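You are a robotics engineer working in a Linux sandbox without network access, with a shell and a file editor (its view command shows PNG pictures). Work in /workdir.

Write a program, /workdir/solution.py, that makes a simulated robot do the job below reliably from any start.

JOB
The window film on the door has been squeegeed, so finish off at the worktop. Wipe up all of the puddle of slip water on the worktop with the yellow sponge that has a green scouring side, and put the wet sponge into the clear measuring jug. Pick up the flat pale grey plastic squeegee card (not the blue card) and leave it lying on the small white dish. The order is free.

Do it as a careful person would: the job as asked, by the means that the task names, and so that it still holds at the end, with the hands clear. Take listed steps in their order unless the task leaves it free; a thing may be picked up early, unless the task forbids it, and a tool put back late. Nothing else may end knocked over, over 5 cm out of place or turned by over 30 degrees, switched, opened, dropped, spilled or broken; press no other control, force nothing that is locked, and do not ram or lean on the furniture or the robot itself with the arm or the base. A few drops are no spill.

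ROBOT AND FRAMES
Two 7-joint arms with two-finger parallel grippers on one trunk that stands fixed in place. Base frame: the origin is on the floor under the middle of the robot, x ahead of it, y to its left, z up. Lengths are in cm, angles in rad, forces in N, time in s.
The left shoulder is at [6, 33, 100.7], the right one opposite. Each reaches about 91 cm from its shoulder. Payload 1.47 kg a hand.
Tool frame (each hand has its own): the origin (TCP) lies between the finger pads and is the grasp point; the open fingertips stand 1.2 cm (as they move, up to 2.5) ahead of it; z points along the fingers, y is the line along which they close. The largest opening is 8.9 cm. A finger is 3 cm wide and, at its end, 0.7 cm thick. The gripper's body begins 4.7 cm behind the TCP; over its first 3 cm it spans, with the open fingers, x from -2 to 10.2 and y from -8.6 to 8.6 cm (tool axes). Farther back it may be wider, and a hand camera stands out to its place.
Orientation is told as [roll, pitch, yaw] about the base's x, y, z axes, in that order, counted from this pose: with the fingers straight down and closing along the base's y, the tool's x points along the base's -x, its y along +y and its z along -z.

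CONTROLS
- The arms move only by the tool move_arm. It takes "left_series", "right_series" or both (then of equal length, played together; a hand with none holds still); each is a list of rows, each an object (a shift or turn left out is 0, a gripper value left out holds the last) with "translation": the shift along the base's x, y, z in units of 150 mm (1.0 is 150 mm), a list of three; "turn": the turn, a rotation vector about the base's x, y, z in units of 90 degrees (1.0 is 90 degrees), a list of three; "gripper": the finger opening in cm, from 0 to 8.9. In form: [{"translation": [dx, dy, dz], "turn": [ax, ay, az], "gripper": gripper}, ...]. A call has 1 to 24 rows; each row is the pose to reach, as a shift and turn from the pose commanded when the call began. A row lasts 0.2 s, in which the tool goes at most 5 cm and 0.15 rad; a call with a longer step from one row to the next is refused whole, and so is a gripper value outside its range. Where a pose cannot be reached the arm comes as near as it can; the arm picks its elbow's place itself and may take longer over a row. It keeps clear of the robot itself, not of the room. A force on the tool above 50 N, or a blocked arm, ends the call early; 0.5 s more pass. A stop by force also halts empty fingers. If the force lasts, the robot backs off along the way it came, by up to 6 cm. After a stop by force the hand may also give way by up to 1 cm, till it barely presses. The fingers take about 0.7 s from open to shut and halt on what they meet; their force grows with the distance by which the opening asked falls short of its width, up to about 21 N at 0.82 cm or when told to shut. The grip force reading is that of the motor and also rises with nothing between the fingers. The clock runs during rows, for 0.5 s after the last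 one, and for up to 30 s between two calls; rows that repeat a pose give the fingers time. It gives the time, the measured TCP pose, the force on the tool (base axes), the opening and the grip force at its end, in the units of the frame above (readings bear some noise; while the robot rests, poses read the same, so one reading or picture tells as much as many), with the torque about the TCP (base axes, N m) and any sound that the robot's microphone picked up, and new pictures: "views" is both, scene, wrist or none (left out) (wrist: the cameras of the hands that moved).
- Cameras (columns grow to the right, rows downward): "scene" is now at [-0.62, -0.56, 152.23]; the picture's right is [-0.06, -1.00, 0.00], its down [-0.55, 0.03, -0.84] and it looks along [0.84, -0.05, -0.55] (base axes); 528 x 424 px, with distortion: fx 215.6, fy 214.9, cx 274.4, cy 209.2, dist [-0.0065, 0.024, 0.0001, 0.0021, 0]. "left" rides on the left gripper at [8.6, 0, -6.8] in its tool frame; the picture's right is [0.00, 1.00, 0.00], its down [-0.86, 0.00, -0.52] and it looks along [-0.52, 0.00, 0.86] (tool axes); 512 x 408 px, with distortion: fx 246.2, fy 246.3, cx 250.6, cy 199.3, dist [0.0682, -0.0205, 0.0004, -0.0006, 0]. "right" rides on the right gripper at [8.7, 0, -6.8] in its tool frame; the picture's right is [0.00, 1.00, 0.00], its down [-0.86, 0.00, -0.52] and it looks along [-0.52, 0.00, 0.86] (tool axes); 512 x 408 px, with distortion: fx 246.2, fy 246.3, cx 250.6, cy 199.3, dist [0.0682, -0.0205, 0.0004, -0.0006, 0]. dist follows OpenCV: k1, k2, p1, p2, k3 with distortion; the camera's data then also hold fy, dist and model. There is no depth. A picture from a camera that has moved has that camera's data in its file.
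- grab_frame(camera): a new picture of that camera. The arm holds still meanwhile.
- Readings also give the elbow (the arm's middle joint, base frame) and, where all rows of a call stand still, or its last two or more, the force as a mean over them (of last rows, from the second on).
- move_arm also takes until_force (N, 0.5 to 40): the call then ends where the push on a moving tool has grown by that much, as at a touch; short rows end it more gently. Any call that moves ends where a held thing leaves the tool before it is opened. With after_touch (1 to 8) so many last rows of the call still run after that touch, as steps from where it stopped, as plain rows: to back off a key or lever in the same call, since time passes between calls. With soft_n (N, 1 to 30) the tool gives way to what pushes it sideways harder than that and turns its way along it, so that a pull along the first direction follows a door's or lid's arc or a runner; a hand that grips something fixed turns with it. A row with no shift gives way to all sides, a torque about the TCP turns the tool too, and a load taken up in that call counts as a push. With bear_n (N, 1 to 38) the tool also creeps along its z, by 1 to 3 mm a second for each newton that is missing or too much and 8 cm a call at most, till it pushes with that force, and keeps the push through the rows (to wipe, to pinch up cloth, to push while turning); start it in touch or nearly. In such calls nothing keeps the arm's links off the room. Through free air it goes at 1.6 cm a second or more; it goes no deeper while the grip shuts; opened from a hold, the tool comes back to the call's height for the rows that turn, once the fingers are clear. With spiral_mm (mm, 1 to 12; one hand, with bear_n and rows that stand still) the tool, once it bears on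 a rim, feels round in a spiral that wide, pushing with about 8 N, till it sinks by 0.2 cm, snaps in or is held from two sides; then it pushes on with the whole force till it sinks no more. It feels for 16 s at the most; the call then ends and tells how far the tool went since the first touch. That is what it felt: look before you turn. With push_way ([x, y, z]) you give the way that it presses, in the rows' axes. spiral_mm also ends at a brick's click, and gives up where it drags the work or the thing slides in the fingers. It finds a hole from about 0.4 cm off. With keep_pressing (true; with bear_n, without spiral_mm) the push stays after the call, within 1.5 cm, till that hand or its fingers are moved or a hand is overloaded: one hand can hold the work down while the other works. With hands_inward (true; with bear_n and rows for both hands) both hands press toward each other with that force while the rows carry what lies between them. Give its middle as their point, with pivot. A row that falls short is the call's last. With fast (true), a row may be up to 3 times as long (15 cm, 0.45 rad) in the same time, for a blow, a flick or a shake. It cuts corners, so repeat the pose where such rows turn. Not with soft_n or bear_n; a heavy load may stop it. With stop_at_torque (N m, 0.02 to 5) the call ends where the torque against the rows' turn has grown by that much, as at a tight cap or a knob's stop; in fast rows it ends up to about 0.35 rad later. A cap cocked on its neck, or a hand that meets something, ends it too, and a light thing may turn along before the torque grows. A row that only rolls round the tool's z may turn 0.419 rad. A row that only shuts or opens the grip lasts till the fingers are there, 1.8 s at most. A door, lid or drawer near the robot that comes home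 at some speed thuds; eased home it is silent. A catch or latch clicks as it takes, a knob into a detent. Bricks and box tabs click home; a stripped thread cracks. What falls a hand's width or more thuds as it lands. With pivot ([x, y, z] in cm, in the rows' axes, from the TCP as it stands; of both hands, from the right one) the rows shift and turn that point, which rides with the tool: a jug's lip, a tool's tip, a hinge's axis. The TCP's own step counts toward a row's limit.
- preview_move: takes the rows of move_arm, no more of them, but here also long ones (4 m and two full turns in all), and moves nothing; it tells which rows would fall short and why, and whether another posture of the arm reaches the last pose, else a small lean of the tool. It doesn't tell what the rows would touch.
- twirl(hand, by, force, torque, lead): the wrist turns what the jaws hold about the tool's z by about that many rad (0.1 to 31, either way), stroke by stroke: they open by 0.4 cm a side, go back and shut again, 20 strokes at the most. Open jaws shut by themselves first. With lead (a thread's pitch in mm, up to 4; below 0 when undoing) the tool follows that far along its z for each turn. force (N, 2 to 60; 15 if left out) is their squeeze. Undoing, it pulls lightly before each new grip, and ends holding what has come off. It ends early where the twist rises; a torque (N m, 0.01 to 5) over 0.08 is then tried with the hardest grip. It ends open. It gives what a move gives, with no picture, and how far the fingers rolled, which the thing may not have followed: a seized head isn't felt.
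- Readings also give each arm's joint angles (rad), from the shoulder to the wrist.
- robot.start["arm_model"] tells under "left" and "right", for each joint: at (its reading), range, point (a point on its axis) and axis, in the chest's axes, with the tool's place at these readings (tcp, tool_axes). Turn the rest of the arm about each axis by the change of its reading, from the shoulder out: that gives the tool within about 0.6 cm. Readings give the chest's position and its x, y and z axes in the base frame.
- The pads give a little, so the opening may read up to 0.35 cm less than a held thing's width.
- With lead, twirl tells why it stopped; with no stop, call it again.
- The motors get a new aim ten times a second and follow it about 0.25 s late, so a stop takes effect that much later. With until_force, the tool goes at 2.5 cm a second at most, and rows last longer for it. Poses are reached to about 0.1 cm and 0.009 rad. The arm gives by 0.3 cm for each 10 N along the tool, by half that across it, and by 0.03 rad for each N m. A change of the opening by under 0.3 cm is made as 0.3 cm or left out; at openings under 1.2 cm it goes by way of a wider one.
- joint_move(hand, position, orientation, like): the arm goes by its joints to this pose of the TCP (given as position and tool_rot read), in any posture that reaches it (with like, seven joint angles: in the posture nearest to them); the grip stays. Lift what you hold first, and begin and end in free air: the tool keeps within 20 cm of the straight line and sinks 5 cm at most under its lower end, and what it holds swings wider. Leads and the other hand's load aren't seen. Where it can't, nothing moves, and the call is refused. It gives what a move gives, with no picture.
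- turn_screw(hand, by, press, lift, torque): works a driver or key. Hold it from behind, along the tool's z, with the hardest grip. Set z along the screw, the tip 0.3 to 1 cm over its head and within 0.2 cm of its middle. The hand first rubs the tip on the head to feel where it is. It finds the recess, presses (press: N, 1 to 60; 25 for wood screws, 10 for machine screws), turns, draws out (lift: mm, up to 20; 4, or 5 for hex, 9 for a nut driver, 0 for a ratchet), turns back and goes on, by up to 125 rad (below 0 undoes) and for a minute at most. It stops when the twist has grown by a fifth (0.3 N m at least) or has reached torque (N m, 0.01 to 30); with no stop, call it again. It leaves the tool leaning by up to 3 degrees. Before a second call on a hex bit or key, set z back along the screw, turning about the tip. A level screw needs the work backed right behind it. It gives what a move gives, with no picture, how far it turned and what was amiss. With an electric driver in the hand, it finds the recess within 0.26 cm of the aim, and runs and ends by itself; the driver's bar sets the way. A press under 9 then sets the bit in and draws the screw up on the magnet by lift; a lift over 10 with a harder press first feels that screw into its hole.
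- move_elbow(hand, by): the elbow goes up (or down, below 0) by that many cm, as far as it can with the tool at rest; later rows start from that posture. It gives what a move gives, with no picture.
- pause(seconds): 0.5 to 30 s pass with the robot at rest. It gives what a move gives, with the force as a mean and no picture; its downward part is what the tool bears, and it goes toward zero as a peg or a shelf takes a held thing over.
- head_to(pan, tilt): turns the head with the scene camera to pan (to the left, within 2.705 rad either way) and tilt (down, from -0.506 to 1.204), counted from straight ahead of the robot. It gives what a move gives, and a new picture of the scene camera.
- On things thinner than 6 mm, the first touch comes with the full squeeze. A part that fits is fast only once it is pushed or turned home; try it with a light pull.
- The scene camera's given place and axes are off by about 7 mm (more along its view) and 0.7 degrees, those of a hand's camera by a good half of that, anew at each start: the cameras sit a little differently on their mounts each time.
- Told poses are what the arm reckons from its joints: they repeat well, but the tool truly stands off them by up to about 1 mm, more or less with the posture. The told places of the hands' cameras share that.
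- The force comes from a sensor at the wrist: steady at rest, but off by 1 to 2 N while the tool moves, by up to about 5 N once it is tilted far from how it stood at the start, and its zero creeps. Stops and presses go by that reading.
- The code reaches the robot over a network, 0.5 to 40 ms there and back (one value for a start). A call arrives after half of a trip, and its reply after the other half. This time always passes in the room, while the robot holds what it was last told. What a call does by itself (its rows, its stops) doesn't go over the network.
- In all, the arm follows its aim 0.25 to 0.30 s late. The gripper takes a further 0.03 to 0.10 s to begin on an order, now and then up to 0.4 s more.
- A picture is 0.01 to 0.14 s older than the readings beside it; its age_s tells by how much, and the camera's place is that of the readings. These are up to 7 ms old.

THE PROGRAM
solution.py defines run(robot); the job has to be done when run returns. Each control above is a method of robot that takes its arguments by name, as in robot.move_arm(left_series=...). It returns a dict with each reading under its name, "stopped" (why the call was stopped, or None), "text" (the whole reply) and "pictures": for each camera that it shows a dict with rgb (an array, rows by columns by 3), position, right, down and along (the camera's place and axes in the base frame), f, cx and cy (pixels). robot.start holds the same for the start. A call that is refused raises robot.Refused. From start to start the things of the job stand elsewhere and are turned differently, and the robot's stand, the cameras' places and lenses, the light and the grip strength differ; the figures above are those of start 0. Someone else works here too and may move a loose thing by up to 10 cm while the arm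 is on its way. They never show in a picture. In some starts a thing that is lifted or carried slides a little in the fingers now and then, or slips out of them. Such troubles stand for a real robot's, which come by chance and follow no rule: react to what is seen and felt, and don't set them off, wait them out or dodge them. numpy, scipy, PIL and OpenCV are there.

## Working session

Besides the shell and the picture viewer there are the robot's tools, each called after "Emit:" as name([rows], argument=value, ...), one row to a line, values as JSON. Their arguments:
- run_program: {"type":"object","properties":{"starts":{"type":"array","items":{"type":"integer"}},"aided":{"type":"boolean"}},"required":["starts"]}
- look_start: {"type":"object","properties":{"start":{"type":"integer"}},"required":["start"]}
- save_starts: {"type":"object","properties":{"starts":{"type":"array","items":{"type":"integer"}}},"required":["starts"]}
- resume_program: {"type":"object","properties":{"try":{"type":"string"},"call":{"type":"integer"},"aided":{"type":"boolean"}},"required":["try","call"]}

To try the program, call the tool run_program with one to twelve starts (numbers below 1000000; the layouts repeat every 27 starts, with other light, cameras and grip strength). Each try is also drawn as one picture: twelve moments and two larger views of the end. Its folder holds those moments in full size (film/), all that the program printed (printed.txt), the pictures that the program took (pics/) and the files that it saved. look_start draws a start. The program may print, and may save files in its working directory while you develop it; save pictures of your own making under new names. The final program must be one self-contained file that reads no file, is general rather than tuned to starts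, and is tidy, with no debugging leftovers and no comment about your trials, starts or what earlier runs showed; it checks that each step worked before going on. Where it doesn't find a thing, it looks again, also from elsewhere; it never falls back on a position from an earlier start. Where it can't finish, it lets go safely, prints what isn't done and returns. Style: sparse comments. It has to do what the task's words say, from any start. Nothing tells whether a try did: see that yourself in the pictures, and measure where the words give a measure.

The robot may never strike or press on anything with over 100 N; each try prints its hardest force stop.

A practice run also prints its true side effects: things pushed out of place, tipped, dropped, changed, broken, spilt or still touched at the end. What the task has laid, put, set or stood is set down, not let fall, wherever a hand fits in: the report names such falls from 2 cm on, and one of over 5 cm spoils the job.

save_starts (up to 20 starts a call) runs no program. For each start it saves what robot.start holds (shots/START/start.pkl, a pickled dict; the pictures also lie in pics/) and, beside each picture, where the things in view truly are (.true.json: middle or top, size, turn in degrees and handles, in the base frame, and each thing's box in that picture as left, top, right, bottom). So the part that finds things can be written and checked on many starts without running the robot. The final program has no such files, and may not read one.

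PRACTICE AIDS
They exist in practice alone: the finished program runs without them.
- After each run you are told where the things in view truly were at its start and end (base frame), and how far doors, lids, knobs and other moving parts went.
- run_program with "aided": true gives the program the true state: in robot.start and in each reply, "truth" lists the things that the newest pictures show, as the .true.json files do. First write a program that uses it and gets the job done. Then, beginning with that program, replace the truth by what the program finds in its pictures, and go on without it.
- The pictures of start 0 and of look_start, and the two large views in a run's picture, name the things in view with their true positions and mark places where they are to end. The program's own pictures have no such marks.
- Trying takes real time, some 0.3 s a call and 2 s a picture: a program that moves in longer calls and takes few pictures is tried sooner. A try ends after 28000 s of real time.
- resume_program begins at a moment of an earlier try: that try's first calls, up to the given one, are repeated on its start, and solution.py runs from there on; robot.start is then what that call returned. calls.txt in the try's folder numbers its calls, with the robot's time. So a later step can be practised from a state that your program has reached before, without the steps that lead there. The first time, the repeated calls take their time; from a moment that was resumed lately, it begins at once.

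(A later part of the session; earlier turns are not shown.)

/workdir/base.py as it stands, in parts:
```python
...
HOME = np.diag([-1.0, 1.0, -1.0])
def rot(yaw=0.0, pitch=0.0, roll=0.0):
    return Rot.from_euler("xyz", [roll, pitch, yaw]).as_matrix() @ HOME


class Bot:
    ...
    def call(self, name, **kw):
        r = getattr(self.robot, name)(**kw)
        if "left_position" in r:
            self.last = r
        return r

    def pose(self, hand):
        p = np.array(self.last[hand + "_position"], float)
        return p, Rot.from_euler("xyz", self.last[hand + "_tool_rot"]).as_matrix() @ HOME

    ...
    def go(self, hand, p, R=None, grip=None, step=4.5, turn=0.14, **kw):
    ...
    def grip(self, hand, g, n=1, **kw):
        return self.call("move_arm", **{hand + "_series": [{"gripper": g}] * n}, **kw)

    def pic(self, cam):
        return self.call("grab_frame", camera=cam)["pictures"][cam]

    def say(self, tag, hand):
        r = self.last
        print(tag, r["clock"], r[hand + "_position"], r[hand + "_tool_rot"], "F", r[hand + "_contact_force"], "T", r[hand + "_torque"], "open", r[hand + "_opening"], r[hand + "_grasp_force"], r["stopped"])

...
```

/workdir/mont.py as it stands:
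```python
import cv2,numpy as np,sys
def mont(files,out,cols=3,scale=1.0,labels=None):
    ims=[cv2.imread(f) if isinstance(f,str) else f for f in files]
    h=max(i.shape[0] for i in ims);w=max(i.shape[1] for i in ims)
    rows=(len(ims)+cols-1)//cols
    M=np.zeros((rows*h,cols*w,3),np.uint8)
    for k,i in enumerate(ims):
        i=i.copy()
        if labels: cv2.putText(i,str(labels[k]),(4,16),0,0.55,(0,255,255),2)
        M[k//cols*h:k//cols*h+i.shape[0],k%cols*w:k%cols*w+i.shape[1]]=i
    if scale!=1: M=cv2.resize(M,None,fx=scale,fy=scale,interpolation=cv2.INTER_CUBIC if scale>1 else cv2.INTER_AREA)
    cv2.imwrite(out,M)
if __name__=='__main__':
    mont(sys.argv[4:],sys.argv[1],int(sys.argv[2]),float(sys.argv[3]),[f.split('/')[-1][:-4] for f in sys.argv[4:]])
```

View /workdir/view/a.png

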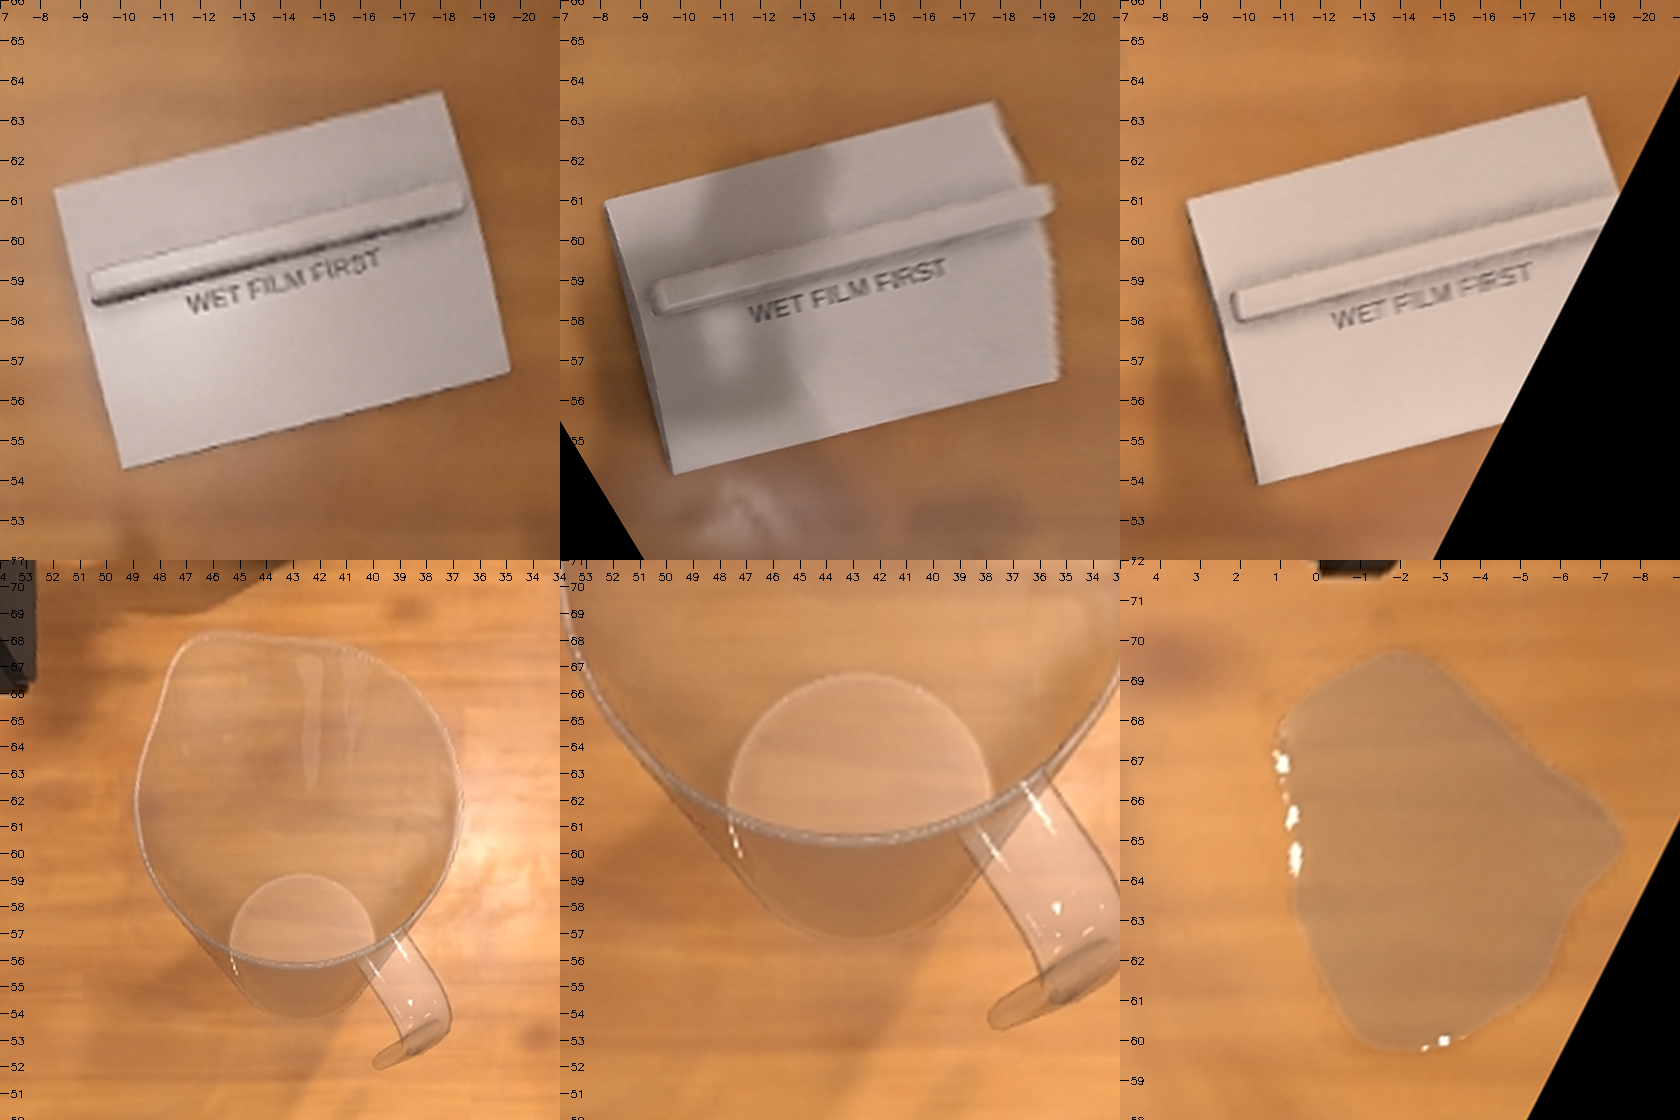

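```bash
cd /workdir; cat >> base.py <<'E'


class Chain:
    def __init__(self, start, hand):
        m = start["arm_model"][hand]
        A = np.array(start["chest axes"], float).T
        o = np.array(start["chest position"], float)
        self.q0 = np.array(m["at"])
        self.lo, self.hi = np.array(m["range"]).T
        self.pts = np.array(m["point"]) @ A.T + o
        ax = np.array(m["axis"]) @ A.T
        self.axes = ax / np.linalg.norm(ax, axis=1)[:, None]
        self.tcp = A @ np.array(m["tcp"]) + o
        self.R0 = Rot.from_matrix(A @ np.array(m["tool_axes"]).T).as_matrix()

    def fk(self, q):
        R, t = np.eye(3), np.zeros(3)
        turns = Rot.from_rotvec(self.axes * (np.asarray(q) - self.q0)[:, None]).as_matrix()
        pts, axes = [], []
        for p, a, T in zip(self.pts, self.axes, turns):
            pts.append(R @ p + t)
            axes.append(R @ a)
            t = t + R @ (p - T @ p)
            R = R @ T
        return R @ self.tcp + t, R @ self.R0, np.array(pts), np.array(axes)

    def ik(self, p, R, seed=None):
        sh = self.pts[0]
        az = np.arctan2(p[1] - sh[1], p[0] - sh[0])
        if seed is None:
            q = np.array([az * self.axes[0, 2], 0.4, 0, 1.7, 0, 1.2, 0.0])
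            _, R1, _, ax = self.fk(q)
            q[6] = np.clip(Rot.from_matrix(R @ R1.T).as_rotvec() @ ax[6], -2.9, 2.9)
        else:
            q = np.array(seed, float)
        for _ in range(60):
            p1, R1, pts, ax = self.fk(q)
            e = np.r_[p - p1, 30 * Rot.from_matrix(R @ R1.T).as_rotvec(), -20 * q[2]]
            if np.linalg.norm(e) < 0.02:
                return q
            J = np.vstack([np.cross(ax, p1 - pts).T, 30 * ax.T, 20 * np.eye(7)[2]])
            dq = np.linalg.solve(J.T @ J + 1.0 * np.eye(7), J.T @ e)
            q = np.clip(q + dq * min(1, 0.4 / np.abs(dq).max()), self.lo + 0.1, self.hi - 0.1)
        return None


def jmove(b, hand, p, R):
    ch = Chain(b.robot.start, hand) if not hasattr(b, "chains") else b.chains[hand]
    q = ch.ik(np.asarray(p, float), R)
    r = b.call("joint_move", hand=hand, position=[float(v) for v in p], orientation=[float(v) for v in Rot.from_matrix(R @ HOME).as_euler("xyz")], like=[float(v) for v in q])
    print("jmove", np.round(q, 2), r[hand + "_joint angles"], r["clock"], r["stopped"])
    return r
E
cat > exp2.py <<'E'

def run(robot):
    b = Bot(robot)
    card = np.array([59.0, -13.9, 91.3]); dish = np.array([60.5, -37.5, 92.2]); sp = np.array([65.0, 12.3, 92.6]); jug = np.array([61.8, 43.4, 98.2])
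    yaw = np.radians(104)
    R = rot(yaw)
    jmove(b, "left", [40, 45, 122], rot(np.pi))
    jmove(b, "right", [51, -25, 110], R)
    for g in (8.9, 7.5, 6, 4.5, 3, 2, 1.2, 0):
        b.go("right", [51, -25, 94.2], R, grip=g)
        b.grip("right", g, 3)
        r = b.go("right", [51, -25, 91.5], R, step=0.15, until_force=2); b.say("touch %.1f" % g, "right")
    print(r["text"])
    b.go("right", [51, -25, 97], R, grip=2.6)
    n = np.array([np.sin(yaw), -np.cos(yaw), 0])
    g = card + 1.0 * n
    b.go("right", [g[0], g[1], 97], R, views="wrist")
    b.go("right", [g[0], g[1], 94.6], R)
    r = b.go("right", [g[0], g[1], 92.5], R, step=0.1, until_force=2, views="wrist"); b.say("touch card", "right")
    b.call("move_arm", right_series=[{"translation": [0, 0, 0.2 / 15]}] * 2); b.say("up", "right")
    b.grip("right", 0, 3, views="wrist"); b.say("shut", "right")
    p, _ = b.pose("right")
    b.go("right", p + [0, 0, 5], R, step=1, views="both"); b.say("lift", "right"); print(b.last["truth"])
    d = dish + n
    b.go("right", [d[0], d[1], 98.5], R, step=2, views="wrist"); b.say("over", "right"); print(b.last["truth"])
    r = b.go("right", [d[0], d[1], 94], R, step=0.2, until_force=2, views="wrist"); b.say("touch dish", "right"); print(b.last["truth"])
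    b.grip("right", 2.5, 3); b.say("open", "right")
    b.go("right", [d[0], d[1], 104], R, step=2, views="wrist"); b.say("over", "right"); print(b.last["truth"])
    b.go("right", [45, -40, 115], R, views="wrist")

    R = rot(np.radians(90))
    jmove(b, "left", [sp[0], sp[1], 112], R)
    b.go("left", [sp[0], sp[1], 94.0], R, step=3, views="wrist"); b.say("down", "left")
    for g in (6.0, 5.6, 5.2, 4.8):
        b.grip("left", g, 3); b.say("grip %.1f" % g, "left")
    b.go("left", [sp[0], sp[1], 97.0], R, step=1, views="both"); b.say("lift", "left"); print(b.last["truth"])
    b.go("left", [sp[0], 6, 97.0], R)
    r = b.go("left", [sp[0], 6, 93.0], R, step=0.2, until_force=3); b.say("touch", "left")
    rows = [{"translation": [0, -k / 15, 0]} for k in range(1, 15)]
    r = b.call("move_arm", left_series=rows, bear_n=5, views="both"); b.say("wipe", "left"); print(r["text"]); print(b.last["truth"])
    p, _ = b.pose("left")
    b.go("left", p + [0, 0, 5], R, step=1)
    b.go("left", [60, 20, 115], R, views="both"); print(b.last["truth"])
    jmove(b, "right", [58, -8, 104], rot(0))
    b.pic("right")
E
cat base.py exp2.py > solution.py
```

```text
(no output)
```

Emit:
run_program(starts=[3], aided=true)

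```text
start 3: the program crashed; ended at 70 s after 38 calls; force stops 0; side effects: sponge was laid on the spill, not wiped over it; picture: runs/004_start3/film.png
truly, at the start (base frame, cm): sponge middle [65.0, 12.3, 92.6]; measuring jug middle [60.7, 42.7, 98.2], turned -147.0 degrees; plastic card middle [59.0, -13.9, 91.3], turned -76.0 degrees; key dish middle [60.5, -37.5, 92.2], turned 95.0 degrees
truly, at the end (base frame, cm): sponge middle [65.0, 12.3, 92.6]; measuring jug middle [60.7, 42.7, 98.2], turned -147.0 degrees; plastic card middle [59.2, -13.8, 91.3], turned -76.0 degrees; key dish middle [60.5, -37.5, 92.2], turned 95.0 degrees; porch lamp dimmer middle [49.0, 83.9, 115.2], turned to 0.0 degrees (shut 0.0, open 270.0); tape measure middle [82.0, -41.0, 94.3], turned 70.0 degrees
truly, parts that move: tool drawer slides from 0 (shut) to 420 (open) mm: 0 at the start, 0 to 0 on the way, 0 at the end; tape drawer slides from 0 (shut) to 420 (open) mm: 0 at the start, 0 to 0 on the way, 0 at the end; porch lamp dimmer turns from 0 (shut) to 270 (open) degrees: 0 at the start, 0 to 0 on the way, 0 at the end
 42.0]}, {'name': 'porch lamp dimmer', 'centre': [49.0, 83.9, 115.2], 'handles': [[49.0, 83.8, 115.2]], 'moves': 'turns', 'axis': [0.0, 1.0, 0.0], 'pivot': [49.0, 84.7, 115.2], 'now': 0.0, 'shut_open': [0.0, 270.0]}]
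open 65.6 [61.48, -37.22, 94.3] [0.0, 0.0, 1.815] F [0.0, -0.2, 2.1] T [0.04, -0.01, 0.03] open 2.48 0.1 None
over 67.2 [61.47, -37.28, 103.87] [0.002, 0.002, 1.815] F [-0.1, -0.3, -0.2] T [0.04, -0.01, 0.0] open 2.48 0.0 None
[{'name': 'sponge', 'centre': [65.0, 12.3, 92.6], 'corners': [[68.0, 16.8, 93.9], [62.0, 16.8, 91.3], [62.0, 7.8, 91.3], [68.0, 7.8, 91.3]], 'top_z': 94.2}, {'name': 'measuring jug', 'centre': [60.7, 42.7, 98.2], 'size': [17.3, 12.0, 14.5], 'yaw': -147.0, 'tilt': 0, 'foot_top_z': [91.0, 105.5], 'handles': [[54.0, 38.3, 99.0]]}, {'name': 'plastic card', 'centre': [59.2, -13.8, 91.3], 'size': [10.0, 7.2, 0.7], 'yaw': -76.0, 'tilt': 0, 'foot_top_z': [91.0, 91.7]}, {'name': 'key dish', 'centre': [60.5, -37.5, 92.2], 'size': [11.0, 11.0, 2.4], 'yaw': 95.0, 'tilt': 0, 'foot_top_z': [91.0, 93.4]}, {'name': 'tape measure', 'centre': [82.0, -41.0, 94.3], 'size': [7.2, 3.2, 6.7], 'yaw': 70.0, 'tilt': 1, 'foot_top_z': [91.0, 97.7]}, {'name': 'door key', 'centre': [85.9, -26.8, 91.1], 'size': [6.0, 2.5, 0.2], 'yaw': 30.0, 'tilt': 0, 'foot_top_z': [91.0, 91.2]}, {'name': 'porch lamp dimmer', 'centre': [49.0, 83.9, 115.2], 'handles': [[49.0, 83.8, 115.2]], 'moves': 'turns', 'axis': [0.0, 1.0, 0.0], 'pivot': [49.0, 84.7, 115.2], 'now': 0.0, 'shut_open': [0.0, 270.0]}, {'name': 'tool drawer', 'centre': [71.6, -5.8, 76.0], 'handles': [[48.2, -5.8, 78.3]], 'moves': 'slides', 'axis': [-1.0, 0.0, 0.0], 'now': 0.0, 'shut_open': [0.0, 42.0]}]
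Traceback (most recent call last):
  File "solution.py", line 144, in run
    jmove(b, "left", [sp[0], sp[1], 112], R)
    ~~~~~^^^^^^^^^^^^^^^^^^^^^^^^^^^^^^^^^^^
  File "solution.py", line 110, in jmove
    r = b.call("joint_move", hand=hand, position=[float(v) for v in p], orientation=[float(v) for v in Rot.from_matrix(R @ HOME).as_euler("xyz")], like=[float(v) for v in q])
                                                                                                                                                                           ^
TypeError: 'NoneType' object is not iterable
```

```bash
cd /workdir; grep -v "^\[{" runs/004_start3/printed.txt | cut -c1-220 | head -60;  python3 mont.py view/a.png 3 1 $(ls runs/004_start3/pics/*.png | tail -n +4)
```

```text
jmove [-0.34 -0.27  0.    1.58  0.    1.83 -0.34] [-0.323, -0.264, -0.014, 1.574, -0.002, 1.834, -0.335] 3.3 None
jmove [ 0.18 -0.07  0.    1.74  0.    1.47  1.5 ] [0.321, -0.068, -0.14, 1.735, -0.012, 1.475, 1.511] 8.5 None
touch 8.9 14.8 [51.04, -24.99, 92.21] [-0.002, -0.005, 1.817] F [-0.6, -0.1, 0.8] T [-0.01, -0.07, -0.01] open 8.88 0.1 stopped in row 16 (right hand): the force on the tool changed by as much as was asked; the commanded
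touch 7.5 19.6 [50.99, -24.99, 92.74] [0.002, 0.002, 1.817] F [-0.3, -0.2, 0.5] T [0.02, -0.02, 0.0] open 7.48 0.1 stopped in row 12 (right hand): the force on the tool changed by as much as was asked; the commanded pose
touch 6.0 24.6 [50.97, -25.01, 93.15] [-0.005, -0.005, 1.817] F [-0.1, -0.1, 0.7] T [-0.01, 0.01, 0.01] open 6.0 0.5 stopped in row 10 (right hand): the force on the tool changed by as much as was asked; the commanded po
touch 4.5 28.7 [51.07, -24.98, 93.36] [0.004, 0.002, 1.817] F [-0.2, 0.0, 0.7] T [0.0, -0.03, 0.02] open 4.52 0.1 stopped in row 8 (right hand): the force on the tool changed by as much as was asked; the commanded pose n
touch 3.0 33.1 [50.92, -25.0, 93.5] [-0.005, 0.004, 1.806] F [0.1, 0.0, 0.5] T [0.0, -0.01, 0.01] open 3.0 0.1 stopped in row 6 (right hand): the force on the tool changed by as much as was asked; the commanded pose now 
touch 2.0 37.6 [51.1, -25.01, 93.52] [0.002, 0.0, 1.822] F [-0.2, -0.2, 0.6] T [0.01, -0.02, 0.01] open 2.0 0.1 stopped in row 7 (right hand): the force on the tool changed by as much as was asked; the commanded pose now
touch 1.2 41.4 [50.95, -25.03, 93.51] [0.002, 0.0, 1.813] F [0.0, 0.2, 0.4] T [-0.04, -0.01, 0.0] open 1.2 0.1 stopped in row 7 (right hand): the force on the tool changed by as much as was asked; the commanded pose now 
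touch 0.0 45.9 [51.05, -24.98, 93.43] [0.002, 0.0, 1.813] F [-0.1, 0.1, 0.5] T [-0.02, -0.01, 0.02] open 0.0 22.5 stopped in row 7 (right hand): the force on the tool changed by as much as was asked; the commanded pose n
clock: 45.9
left_position: [40.01, 44.98, 121.98]
left_tool_rot: [0.002, -0.002, 3.142]
left_contact_force: [0.4, 0.0, -0.1]
left_torque: [-0.01, 0.06, 0.01]
left_opening: 8.88
left_grasp_force: 0.1
left_joint angles: [-0.321, -0.264, -0.014, 1.573, -0.003, 1.834, -0.337]
left_elbow: [3.51, 32.32, 130.4]
right_position: [51.05, -24.98, 93.43]
right_tool_rot: [0.002, 0.0, 1.813]
right_contact_force: [-0.1, 0.1, 0.5]
right_torque: [-0.02, -0.01, 0.02]
right_opening: 0.0
right_grasp_force: 22.5
right_joint angles: [0.295, -0.003, -0.119, 2.142, 0.0, 1.005, 1.506]
right_elbow: [11.1, -32.1, 130.0]
right joints allow a turn about the tool's z of: [1.396, -4.538]
chest position: [-0.01, 0.02, 100.7]
chest axes: [[1.0, 0.0, 0.0], [0.0, 1.0, 0.0], [0.0, 0.0, 1.0]]
head pan, tilt: [0.066, 0.513]
stopped in row 7 (right hand): the force on the tool changed by as much as was asked; the commanded pose now lies on the row's line, as far along as the tool got
touch card 52.1 [59.95, -13.69, 93.83] [0.002, -0.002, 1.81] F [0.1, 0.1, 0.9] T [0.0, 0.01, 0.0] open 2.6 0.1 stopped in row 10 (right hand): the force on the tool changed by as much as was asked; the commanded pose now
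up 53.1 [59.93, -13.69, 94.07] [0.002, -0.002, 1.81] F [0.0, 0.0, 0.0] T [-0.01, 0.01, 0.0] open 2.6 0.1 None
shut 54.9 [59.93, -13.69, 94.1] [0.002, 0.0, 1.81] F [-0.3, -0.1, 1.1] T [-0.01, -0.02, 0.0] open 0.0 22.2 None
lift 55.8 [59.93, -13.68, 96.06] [-0.002, -0.002, 1.819] F [-0.1, 0.1, -0.1] T [-0.01, -0.03, 0.0] open 0.0 23.1 stopped in row 3 (right hand): the held thing left the tool; the commanded pose is now the measured one
over 58.8 [61.43, -37.29, 98.52] [0.0, -0.003, 1.819] F [0.2, 0.2, -0.1] T [-0.04, 0.03, 0.01] open 0.0 22.7 None
touch dish 64.2 [61.48, -37.24, 94.21] [0.002, 0.002, 1.815] F [0.0, -0.1, 0.8] T [0.02, -0.02, 0.01] open 0.0 21.8 stopped in row 23 (right hand): the force on the tool changed by as much as was asked; the commanded pos
open 65.6 [61.48, -37.22, 94.3] [0.0, 0.0, 1.815] F [0.0, -0.2, 2.1] T [0.04, -0.01, 0.03] open 2.48 0.1 None
over 67.2 [61.47, -37.28, 103.87] [0.002, 0.002, 1.815] F [-0.1, -0.3, -0.2] T [0.04, -0.01, 0.0] open 2.48 0.0 None
Traceback (most recent call last):
  File "solution.py", line 144, in run
    jmove(b, "left", [sp[0], sp[1], 112], R)
    ~~~~~^^^^^^^^^^^^^^^^^^^^^^^^^^^^^^^^^^^
  File "solution.py", line 110, in jmove
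    r = b.call("joint_move", hand=hand, position=[float(v) for v in p], orientation=[float(v) for v in Rot.from_matrix(R @ HOME).as_euler("xyz")], like=[float(v) for v in q])
                                                                                                                                                                           ^
TypeError: 'NoneType' object is not iterable
```

View /workdir/view/a.png

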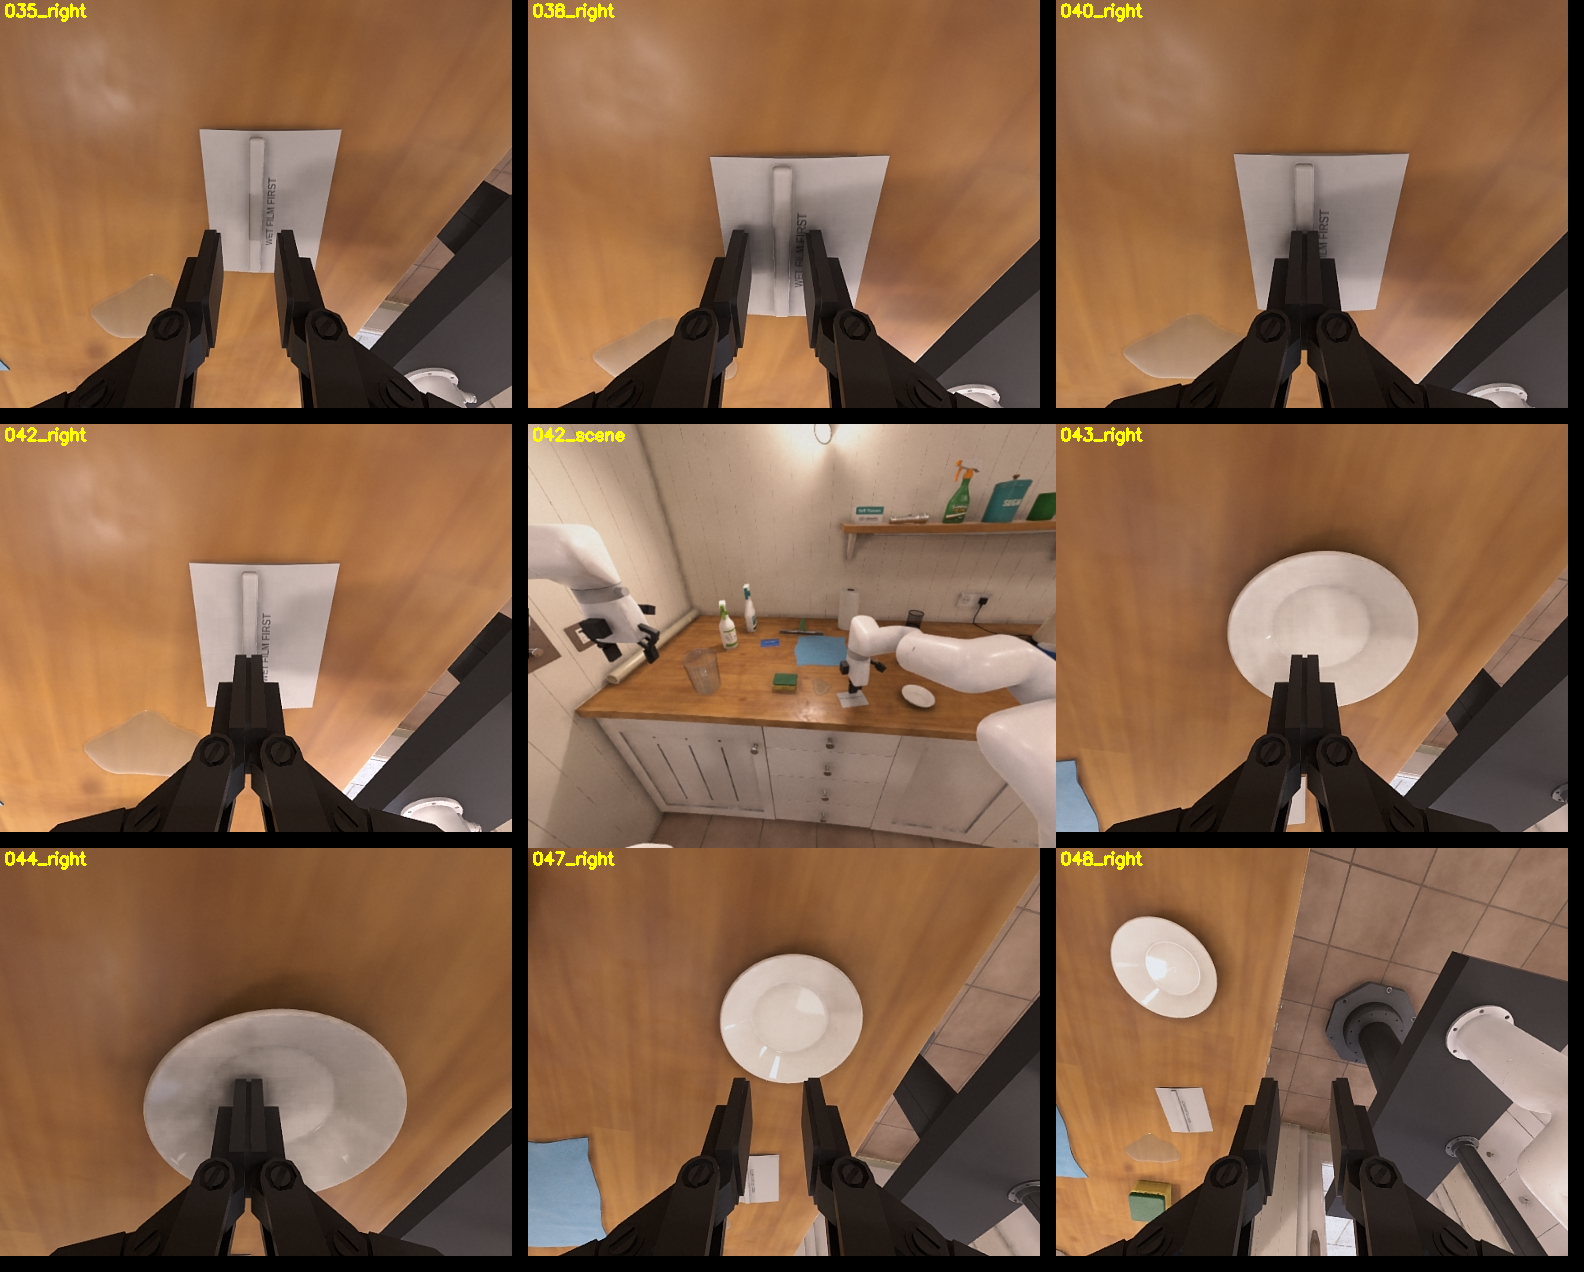

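```bash
cd /workdir; grep -n "52.1" runs/004_start3/calls.txt
cat >> base.py <<'E'


def tell(b, *names):
    for t in b.last.get("truth", []):
        if t["name"] in names:
            print("   ", {k: v for k, v in t.items() if k in ("name", "centre", "yaw", "tilt", "foot_top_z", "corners", "top_z")})
E
cat > exp3.py <<'E'

def run(robot):
    b = Bot(robot)
    card = np.array([59.0, -13.9, 91.3]); dish = np.array([60.5, -37.5, 92.2]); sp = np.array([65.0, 12.3, 92.6]); jug = np.array([61.8, 43.4, 98.2])
    yaw = np.radians(104)
    R = rot(yaw)
    n = np.array([np.sin(yaw), -np.cos(yaw), 0])
    b.grip("right", 0, 3, views="wrist"); b.say("shut", "right")
    p, _ = b.pose("right")
    b.go("right", p + [0, 0, 5], R, step=1, views="both"); b.say("lift", "right"); tell(b, "plastic card")
    d = dish + n
    b.go("right", [d[0], d[1], 98.5], R, step=2, views="wrist"); b.say("over", "right"); tell(b, "plastic card")
    r = b.go("right", [d[0], d[1], 94], R, step=0.2, until_force=2, views="wrist"); b.say("touch dish", "right"); tell(b, "plastic card")
    b.grip("right", 2.5, 3); b.say("open", "right")
    b.go("right", [d[0], d[1], 104], R, step=2, views="wrist"); b.say("over", "right"); tell(b, "plastic card")
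    b.go("right", [45, -40, 115], R)

    R = rot(np.radians(90))
    jmove(b, "left", [50, 15, 115], R)
    b.go("left", [sp[0], sp[1], 102], R)
    b.go("left", [sp[0], sp[1], 94.2], R, step=3, views="wrist"); b.say("down", "left")
    for g in (6.0, 5.6, 5.2, 4.8):
        b.grip("left", g, 3); b.say("grip %.1f" % g, "left")
    b.go("left", [sp[0], sp[1], 97.0], R, step=1, views="both"); b.say("lift", "left"); tell(b, "sponge")
    b.go("left", [sp[0], 6, 97.0], R)
    r = b.go("left", [sp[0], 6, 93.0], R, step=0.2, until_force=3); b.say("touch", "left")
    rows = [{"translation": [0, -k / 15, 0]} for k in range(1, 15)]
    r = b.call("move_arm", left_series=rows, bear_n=5, views="both"); b.say("wipe", "left"); print(r["text"]); tell(b, "sponge")
    p, _ = b.pose("left")
    b.go("left", p + [0, 0, 5], R, step=1)
    b.go("left", [55, 20, 112], R, views="both"); tell(b, "sponge")
    jmove(b, "right", [54, -14, 106], rot(0))
    b.pic("right")
E
cat base.py exp3.py > solution.py
```

```text
30:30 52.1 s move_arm
```

Emit:
resume_program(try="runs/004_start3", call=30, aided=true)

```text
start 3: the program ran to its end; ended at 96 s after 22 calls; force stops 0; side effects: sponge is still touched; picture: runs/005_start3/film.png
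truly, at the start (base frame, cm): sponge middle [65.0, 12.3, 92.6]; measuring jug middle [60.7, 42.7, 98.2], turned -147.0 degrees; plastic card middle [59.0, -13.9, 91.3], turned -76.0 degrees; key dish middle [60.5, -37.5, 92.2], turned 95.0 degrees
truly, at the end (base frame, cm): sponge middle [55.0, 19.9, 109.7]; measuring jug middle [60.7, 42.7, 98.2], turned -147.0 degrees; plastic card middle [60.7, -37.3, 93.7], turned -76.0 degrees; key dish middle [60.5, -37.5, 92.2], turned 95.0 degrees; tool drawer middle [71.6, -5.8, 76.0], slid to 0.0 (shut 0.0, open 42.0); sprayer trigger middle [87.8, 43.6, 111.5], turned to -0.0 degrees (shut 0.0, open 22.0); tape measure middle [82.0, -41.0, 94.3], turned 70.0 degrees; microfibre cloth middle [91.3, -2.7, 91.1], its own corners [[78.5, -17.8, 91.2], [104.5, -15.8, 91.1], [103.1, 10.7, 91.1], [77.2, 8.7, 91.1]], 100% lying open; spray head middle [90.4, 44.6, 104.2], turned 20.0 degrees
truly, parts that move: tool drawer slides from 0 (shut) to 420 (open) mm: 0 at the start, 0 to 0 on the way, 0 at the end; tape drawer slides from 0 (shut) to 420 (open) mm: 0 at the start, 0 to 0 on the way, 0 at the end; porch lamp dimmer turns from 0 (shut) to 270 (open) degrees: 0 at the start, 0 to 0 on the way, 0 at the end; sprayer trigger turns from 0 (shut) to 22 (open) degrees: -0 at the start, -0 to -0 on the way, -0 at the end
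, 0.0] open 8.88 0.1 None
grip 6.0 74.0 [65.07, 12.27, 94.22] [0.0, 0.004, 1.571] F [0.1, 0.1, 1.6] T [-0.02, 0.05, 0.0] open 6.08 3.0 None
grip 5.6 75.4 [65.08, 12.26, 94.25] [0.0, 0.004, 1.571] F [-0.3, 0.0, 2.7] T [0.0, 0.0, 0.0] open 5.76 4.6 None
grip 5.2 76.8 [65.09, 12.23, 94.29] [-0.002, 0.004, 1.571] F [-0.2, 0.0, 3.2] T [0.01, 0.02, 0.0] open 5.4 5.8 None
grip 4.8 78.2 [65.05, 12.22, 94.33] [-0.003, 0.004, 1.571] F [0.7, 0.2, 3.5] T [-0.01, 0.09, 0.0] open 5.04 6.7 None
lift 79.5 [65.0, 12.33, 96.77] [0.0, -0.005, 1.571] F [0.4, 0.3, 0.2] T [-0.05, 0.06, 0.0] open 5.0 5.3 None
    {'name': 'sponge', 'centre': [65.0, 12.4, 94.8], 'corners': [[68.1, 16.8, 93.6], [62.0, 16.8, 93.5], [61.9, 8.1, 93.4], [68.1, 8.0, 93.5]], 'top_z': 96.5}
touch 84.3 [64.96, 5.96, 94.53] [0.0, 0.005, 1.571] F [0.5, -0.1, 1.7] T [0.02, 0.06, 0.0] open 5.0 5.9 stopped in row 16 (left hand): the force on the tool changed by as much as was asked; the commanded pose now lies on the row's line, as far along as the tool got
wipe 87.0 [64.98, -4.75, 94.2] [-0.005, 0.005, 1.573] F [0.6, 2.8, 4.3] T [0.02, 0.04, -0.01] open 5.04 6.3 None
clock: 87.0
left_position: [64.98, -4.75, 94.2]
left_tool_rot: [-0.005, 0.005, 1.573]
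left_contact_force: [0.6, 2.8, 4.3]
left_torque: [0.02, 0.04, -0.01]
left_opening: 5.04
left_grasp_force: 6.3
left_joint angles: [0.536, 1.08, 0.14, 0.461, -0.122, 1.599, -0.972]
left_elbow: [30.01, 17.9, 109.89]
left hand out of reach, approached as far as the arm can: row 11 (row 11: the arm is stretched; short by 0.1 cm and 0.0 rad)
right_position: [45.07, -39.96, 114.88]
right_tool_rot: [0.002, 0.009, 1.813]
right_contact_force: [-0.4, 0.0, 0.0]
right_torque: [0.02, -0.06, 0.0]
right_opening: 2.52
right_grasp_force: 0.1
right_joint angles: [0.065, -0.244, -0.195, 1.768, -0.056, 1.611, 1.201]
right_elbow: [4.01, -34.09, 130.4]
left joints allow a turn about the tool's z of: [0.0, 0.0]
chest position: [-0.03, 0.04, 100.7]
chest axes: [[1.0, 0.0, 0.0002], [0.0, 1.0, -0.0002], [-0.0002, 0.0002, 1.0]]
head pan, tilt: [0.066, 0.513]
    {'name': 'sponge', 'centre': [65.0, -4.6, 92.6], 'corners': [[68.1, -0.2, 91.4], [62.0, -0.1, 91.3], [62.0, -9.0, 93.8], [68.0, -9.0, 93.9]], 'top_z': 94.3}
    {'name': 'sponge', 'centre': [54.9, 19.9, 109.6], 'corners': [[58.0, 24.2, 108.4], [51.8, 24.3, 108.3], [51.8, 15.5, 108.3], [58.0, 15.5, 108.4]], 'top_z': 111.3}
jmove [ 0.38  0.13  0.    1.62  0.    1.39 -2.77] [0.374, 0.129, 0.003, 1.618, 0.002, 1.393, -2.766] 96.2 None
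```

```bash
cd /workdir; head -14 runs/005_start3/printed.txt | cut -c1-200; cat runs/005_start3/calls.txt | tail -24 | tr '\n' ';';  python3 mont.py view/a.png 4 0.8 $(ls runs/005_start3/pics/*.png | tail -n 14)
```

```text
shut 53.5 [59.94, -13.68, 93.87] [0.002, 0.0, 1.81] F [0.1, 0.1, 1.3] T [-0.03, -0.01, -0.01] open 0.8 28.2 None
lift 55.1 [59.95, -13.69, 98.88] [-0.002, -0.002, 1.819] F [0.2, 0.1, -0.3] T [-0.01, 0.03, -0.01] open 0.8 28.0 None
    {'name': 'plastic card', 'centre': [59.2, -13.8, 96.3], 'yaw': -76.0, 'tilt': 0, 'foot_top_z': [96.0, 96.7]}
over 58.1 [61.51, -37.33, 98.48] [0.0, -0.004, 1.811] F [-0.3, 0.4, -0.1] T [-0.04, -0.03, 0.0] open 0.8 27.8 None
    {'name': 'plastic card', 'centre': [60.8, -37.4, 95.9], 'yaw': -76.0, 'tilt': 0, 'foot_top_z': [95.6, 96.3]}
touch dish 61.2 [61.43, -37.25, 96.28] [0.0, -0.002, 1.811] F [0.0, -0.1, 0.4] T [-0.01, -0.04, 0.01] open 0.8 28.2 stopped in row 13 (right hand): the force on the tool changed by as much as was aske
    {'name': 'plastic card', 'centre': [60.7, -37.3, 93.7], 'yaw': -76.0, 'tilt': 0, 'foot_top_z': [93.4, 94.1]}
open 62.6 [61.43, -37.25, 96.28] [0.0, -0.002, 1.811] F [-0.1, 0.0, 0.2] T [0.0, -0.03, 0.0] open 2.52 0.1 None
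over 64.0 [61.48, -37.25, 104.04] [-0.002, -0.002, 1.821] F [0.0, 0.0, -0.2] T [0.01, 0.0, 0.0] open 2.52 0.0 None
    {'name': 'plastic card', 'centre': [60.7, -37.3, 93.7], 'yaw': -76.0, 'tilt': 0, 'foot_top_z': [93.4, 94.1]}
jmove [ 0.39  0.03  0.    1.47 -0.    1.63 -1.18] [0.258, 0.035, 0.138, 1.475, -0.007, 1.632, -1.176] 68.1 None
down 72.4 [64.98, 12.24, 94.16] [0.0, 0.004, 1.571] F [0.7, 0.1, -0.3] T [-0.03, 0.09, 0.0] open 8.88 0.1 None
grip 6.0 74.0 [65.07, 12.27, 94.22] [0.0, 0.004, 1.571] F [0.1, 0.1, 1.6] T [-0.02, 0.05, 0.0] open 6.08 3.0 None
grip 5.6 75.4 [65.08, 12.26, 94.25] [0.0, 0.004, 1.571] F [-0.3, 0.0, 2.7] T [0.0, 0.0, 0.0] open 5.76 4.6 None
29 49.5 s move_arm;30 52.1 s move_arm;31 53.5 s move_arm;32 55.1 s move_arm;33 58.1 s move_arm;34 61.2 s move_arm;35 62.6 s move_arm;36 64.0 s move_arm;37 66.4 s move_arm;38 68.1 s joint_move;39 70.5 s move_arm;40 72.4 s move_arm;41 74.0 s move_arm;42 75.4 s move_arm;43 76.8 s move_arm;44 78.2 s move_arm;45 79.5 s move_arm;46 80.5 s move_arm;47 84.3 s move_arm;48 87.0 s move_arm;49 87.8 s move_arm;50 90.2 s move_arm;51 96.2 s joint_move;52 96.2 s grab_frame;
```

View /workdir/view/a.png

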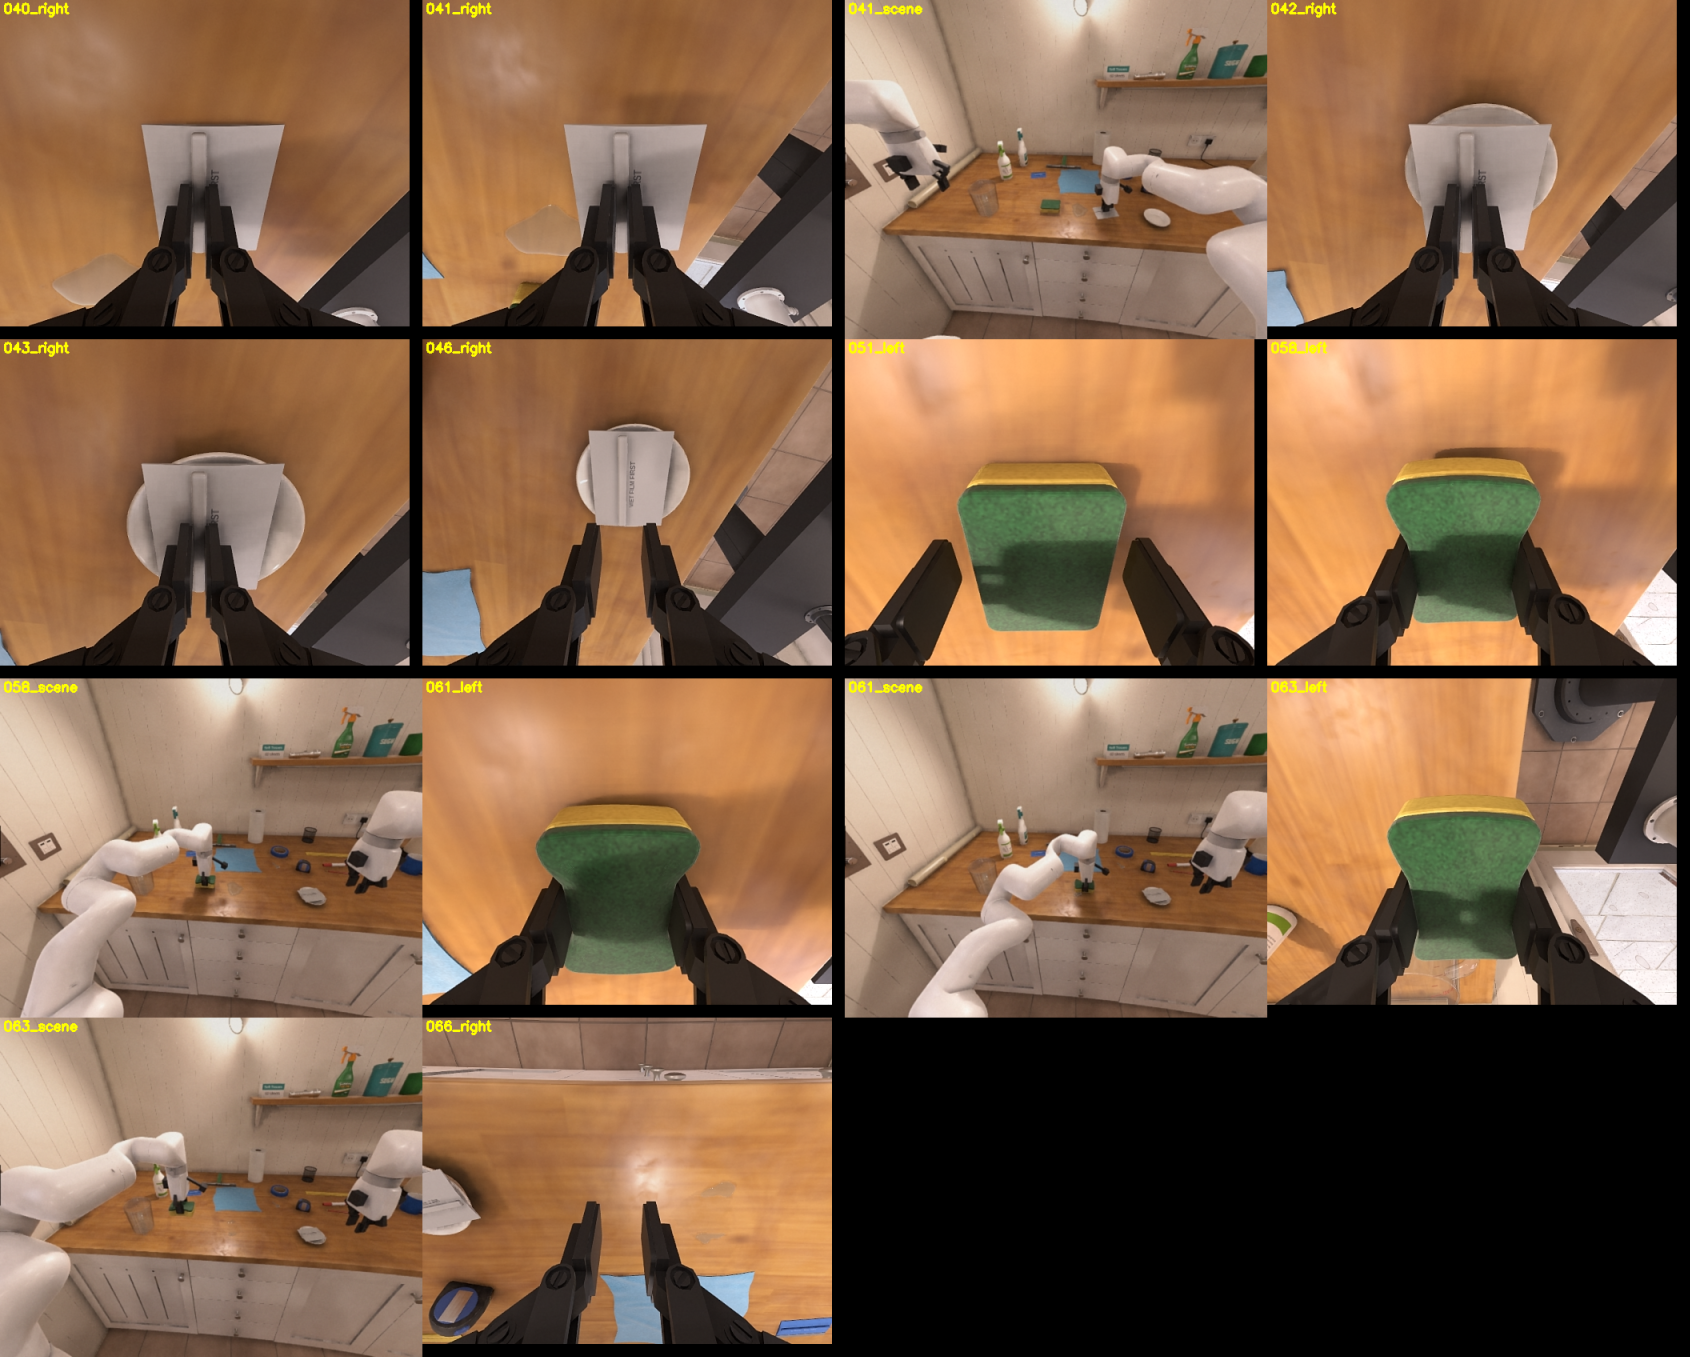

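```bash
cd /workdir; cat > exp4.py <<'E'

def run(robot):
    b = Bot(robot)
    jug = np.array([61.8, 43.4, 98.2])
    R = rot(np.radians(180))
    b.go("right", [45, -25, 112])
    b.go("left", [50, 22, 112], R)
    # right camera looks at the left hand
    d = np.array([0, 1.0, 0])
    Rr = rot(np.radians(90), -1.03)
    jmove(b, "right", [50, 2, 112], rot(np.radians(90), -1.03) if False else Rot.from_rotvec([1.03, 0, 0]).as_matrix() @ rot(np.radians(90)))
    b.pic("right")
    b.go("left", [50, 22, 112], rot(np.radians(270)))
    b.pic("right")
    b.go("left", [50, 22, 112], rot(np.radians(90)))
    b.pic("right")
    b.go("left", [50, 30, 112], R)
    b.go("left", [jug[0], jug[1], 110], R, views="both"); tell(b, "sponge", "measuring jug")
    r = b.go("left", [jug[0], jug[1], 105], R, step=0.3, until_force=3, views="both"); b.say("in", "left"); tell(b, "sponge", "measuring jug")
    b.grip("left", 7.0, 4, views="both"); b.say("open", "left"); print(b.last["text"][-200:]); tell(b, "sponge", "measuring jug")
    b.go("left", [jug[0], jug[1], 112], R, views="both"); tell(b, "sponge", "measuring jug")
E
cat base.py exp4.py > solution.py
```

```text
(no output)
```

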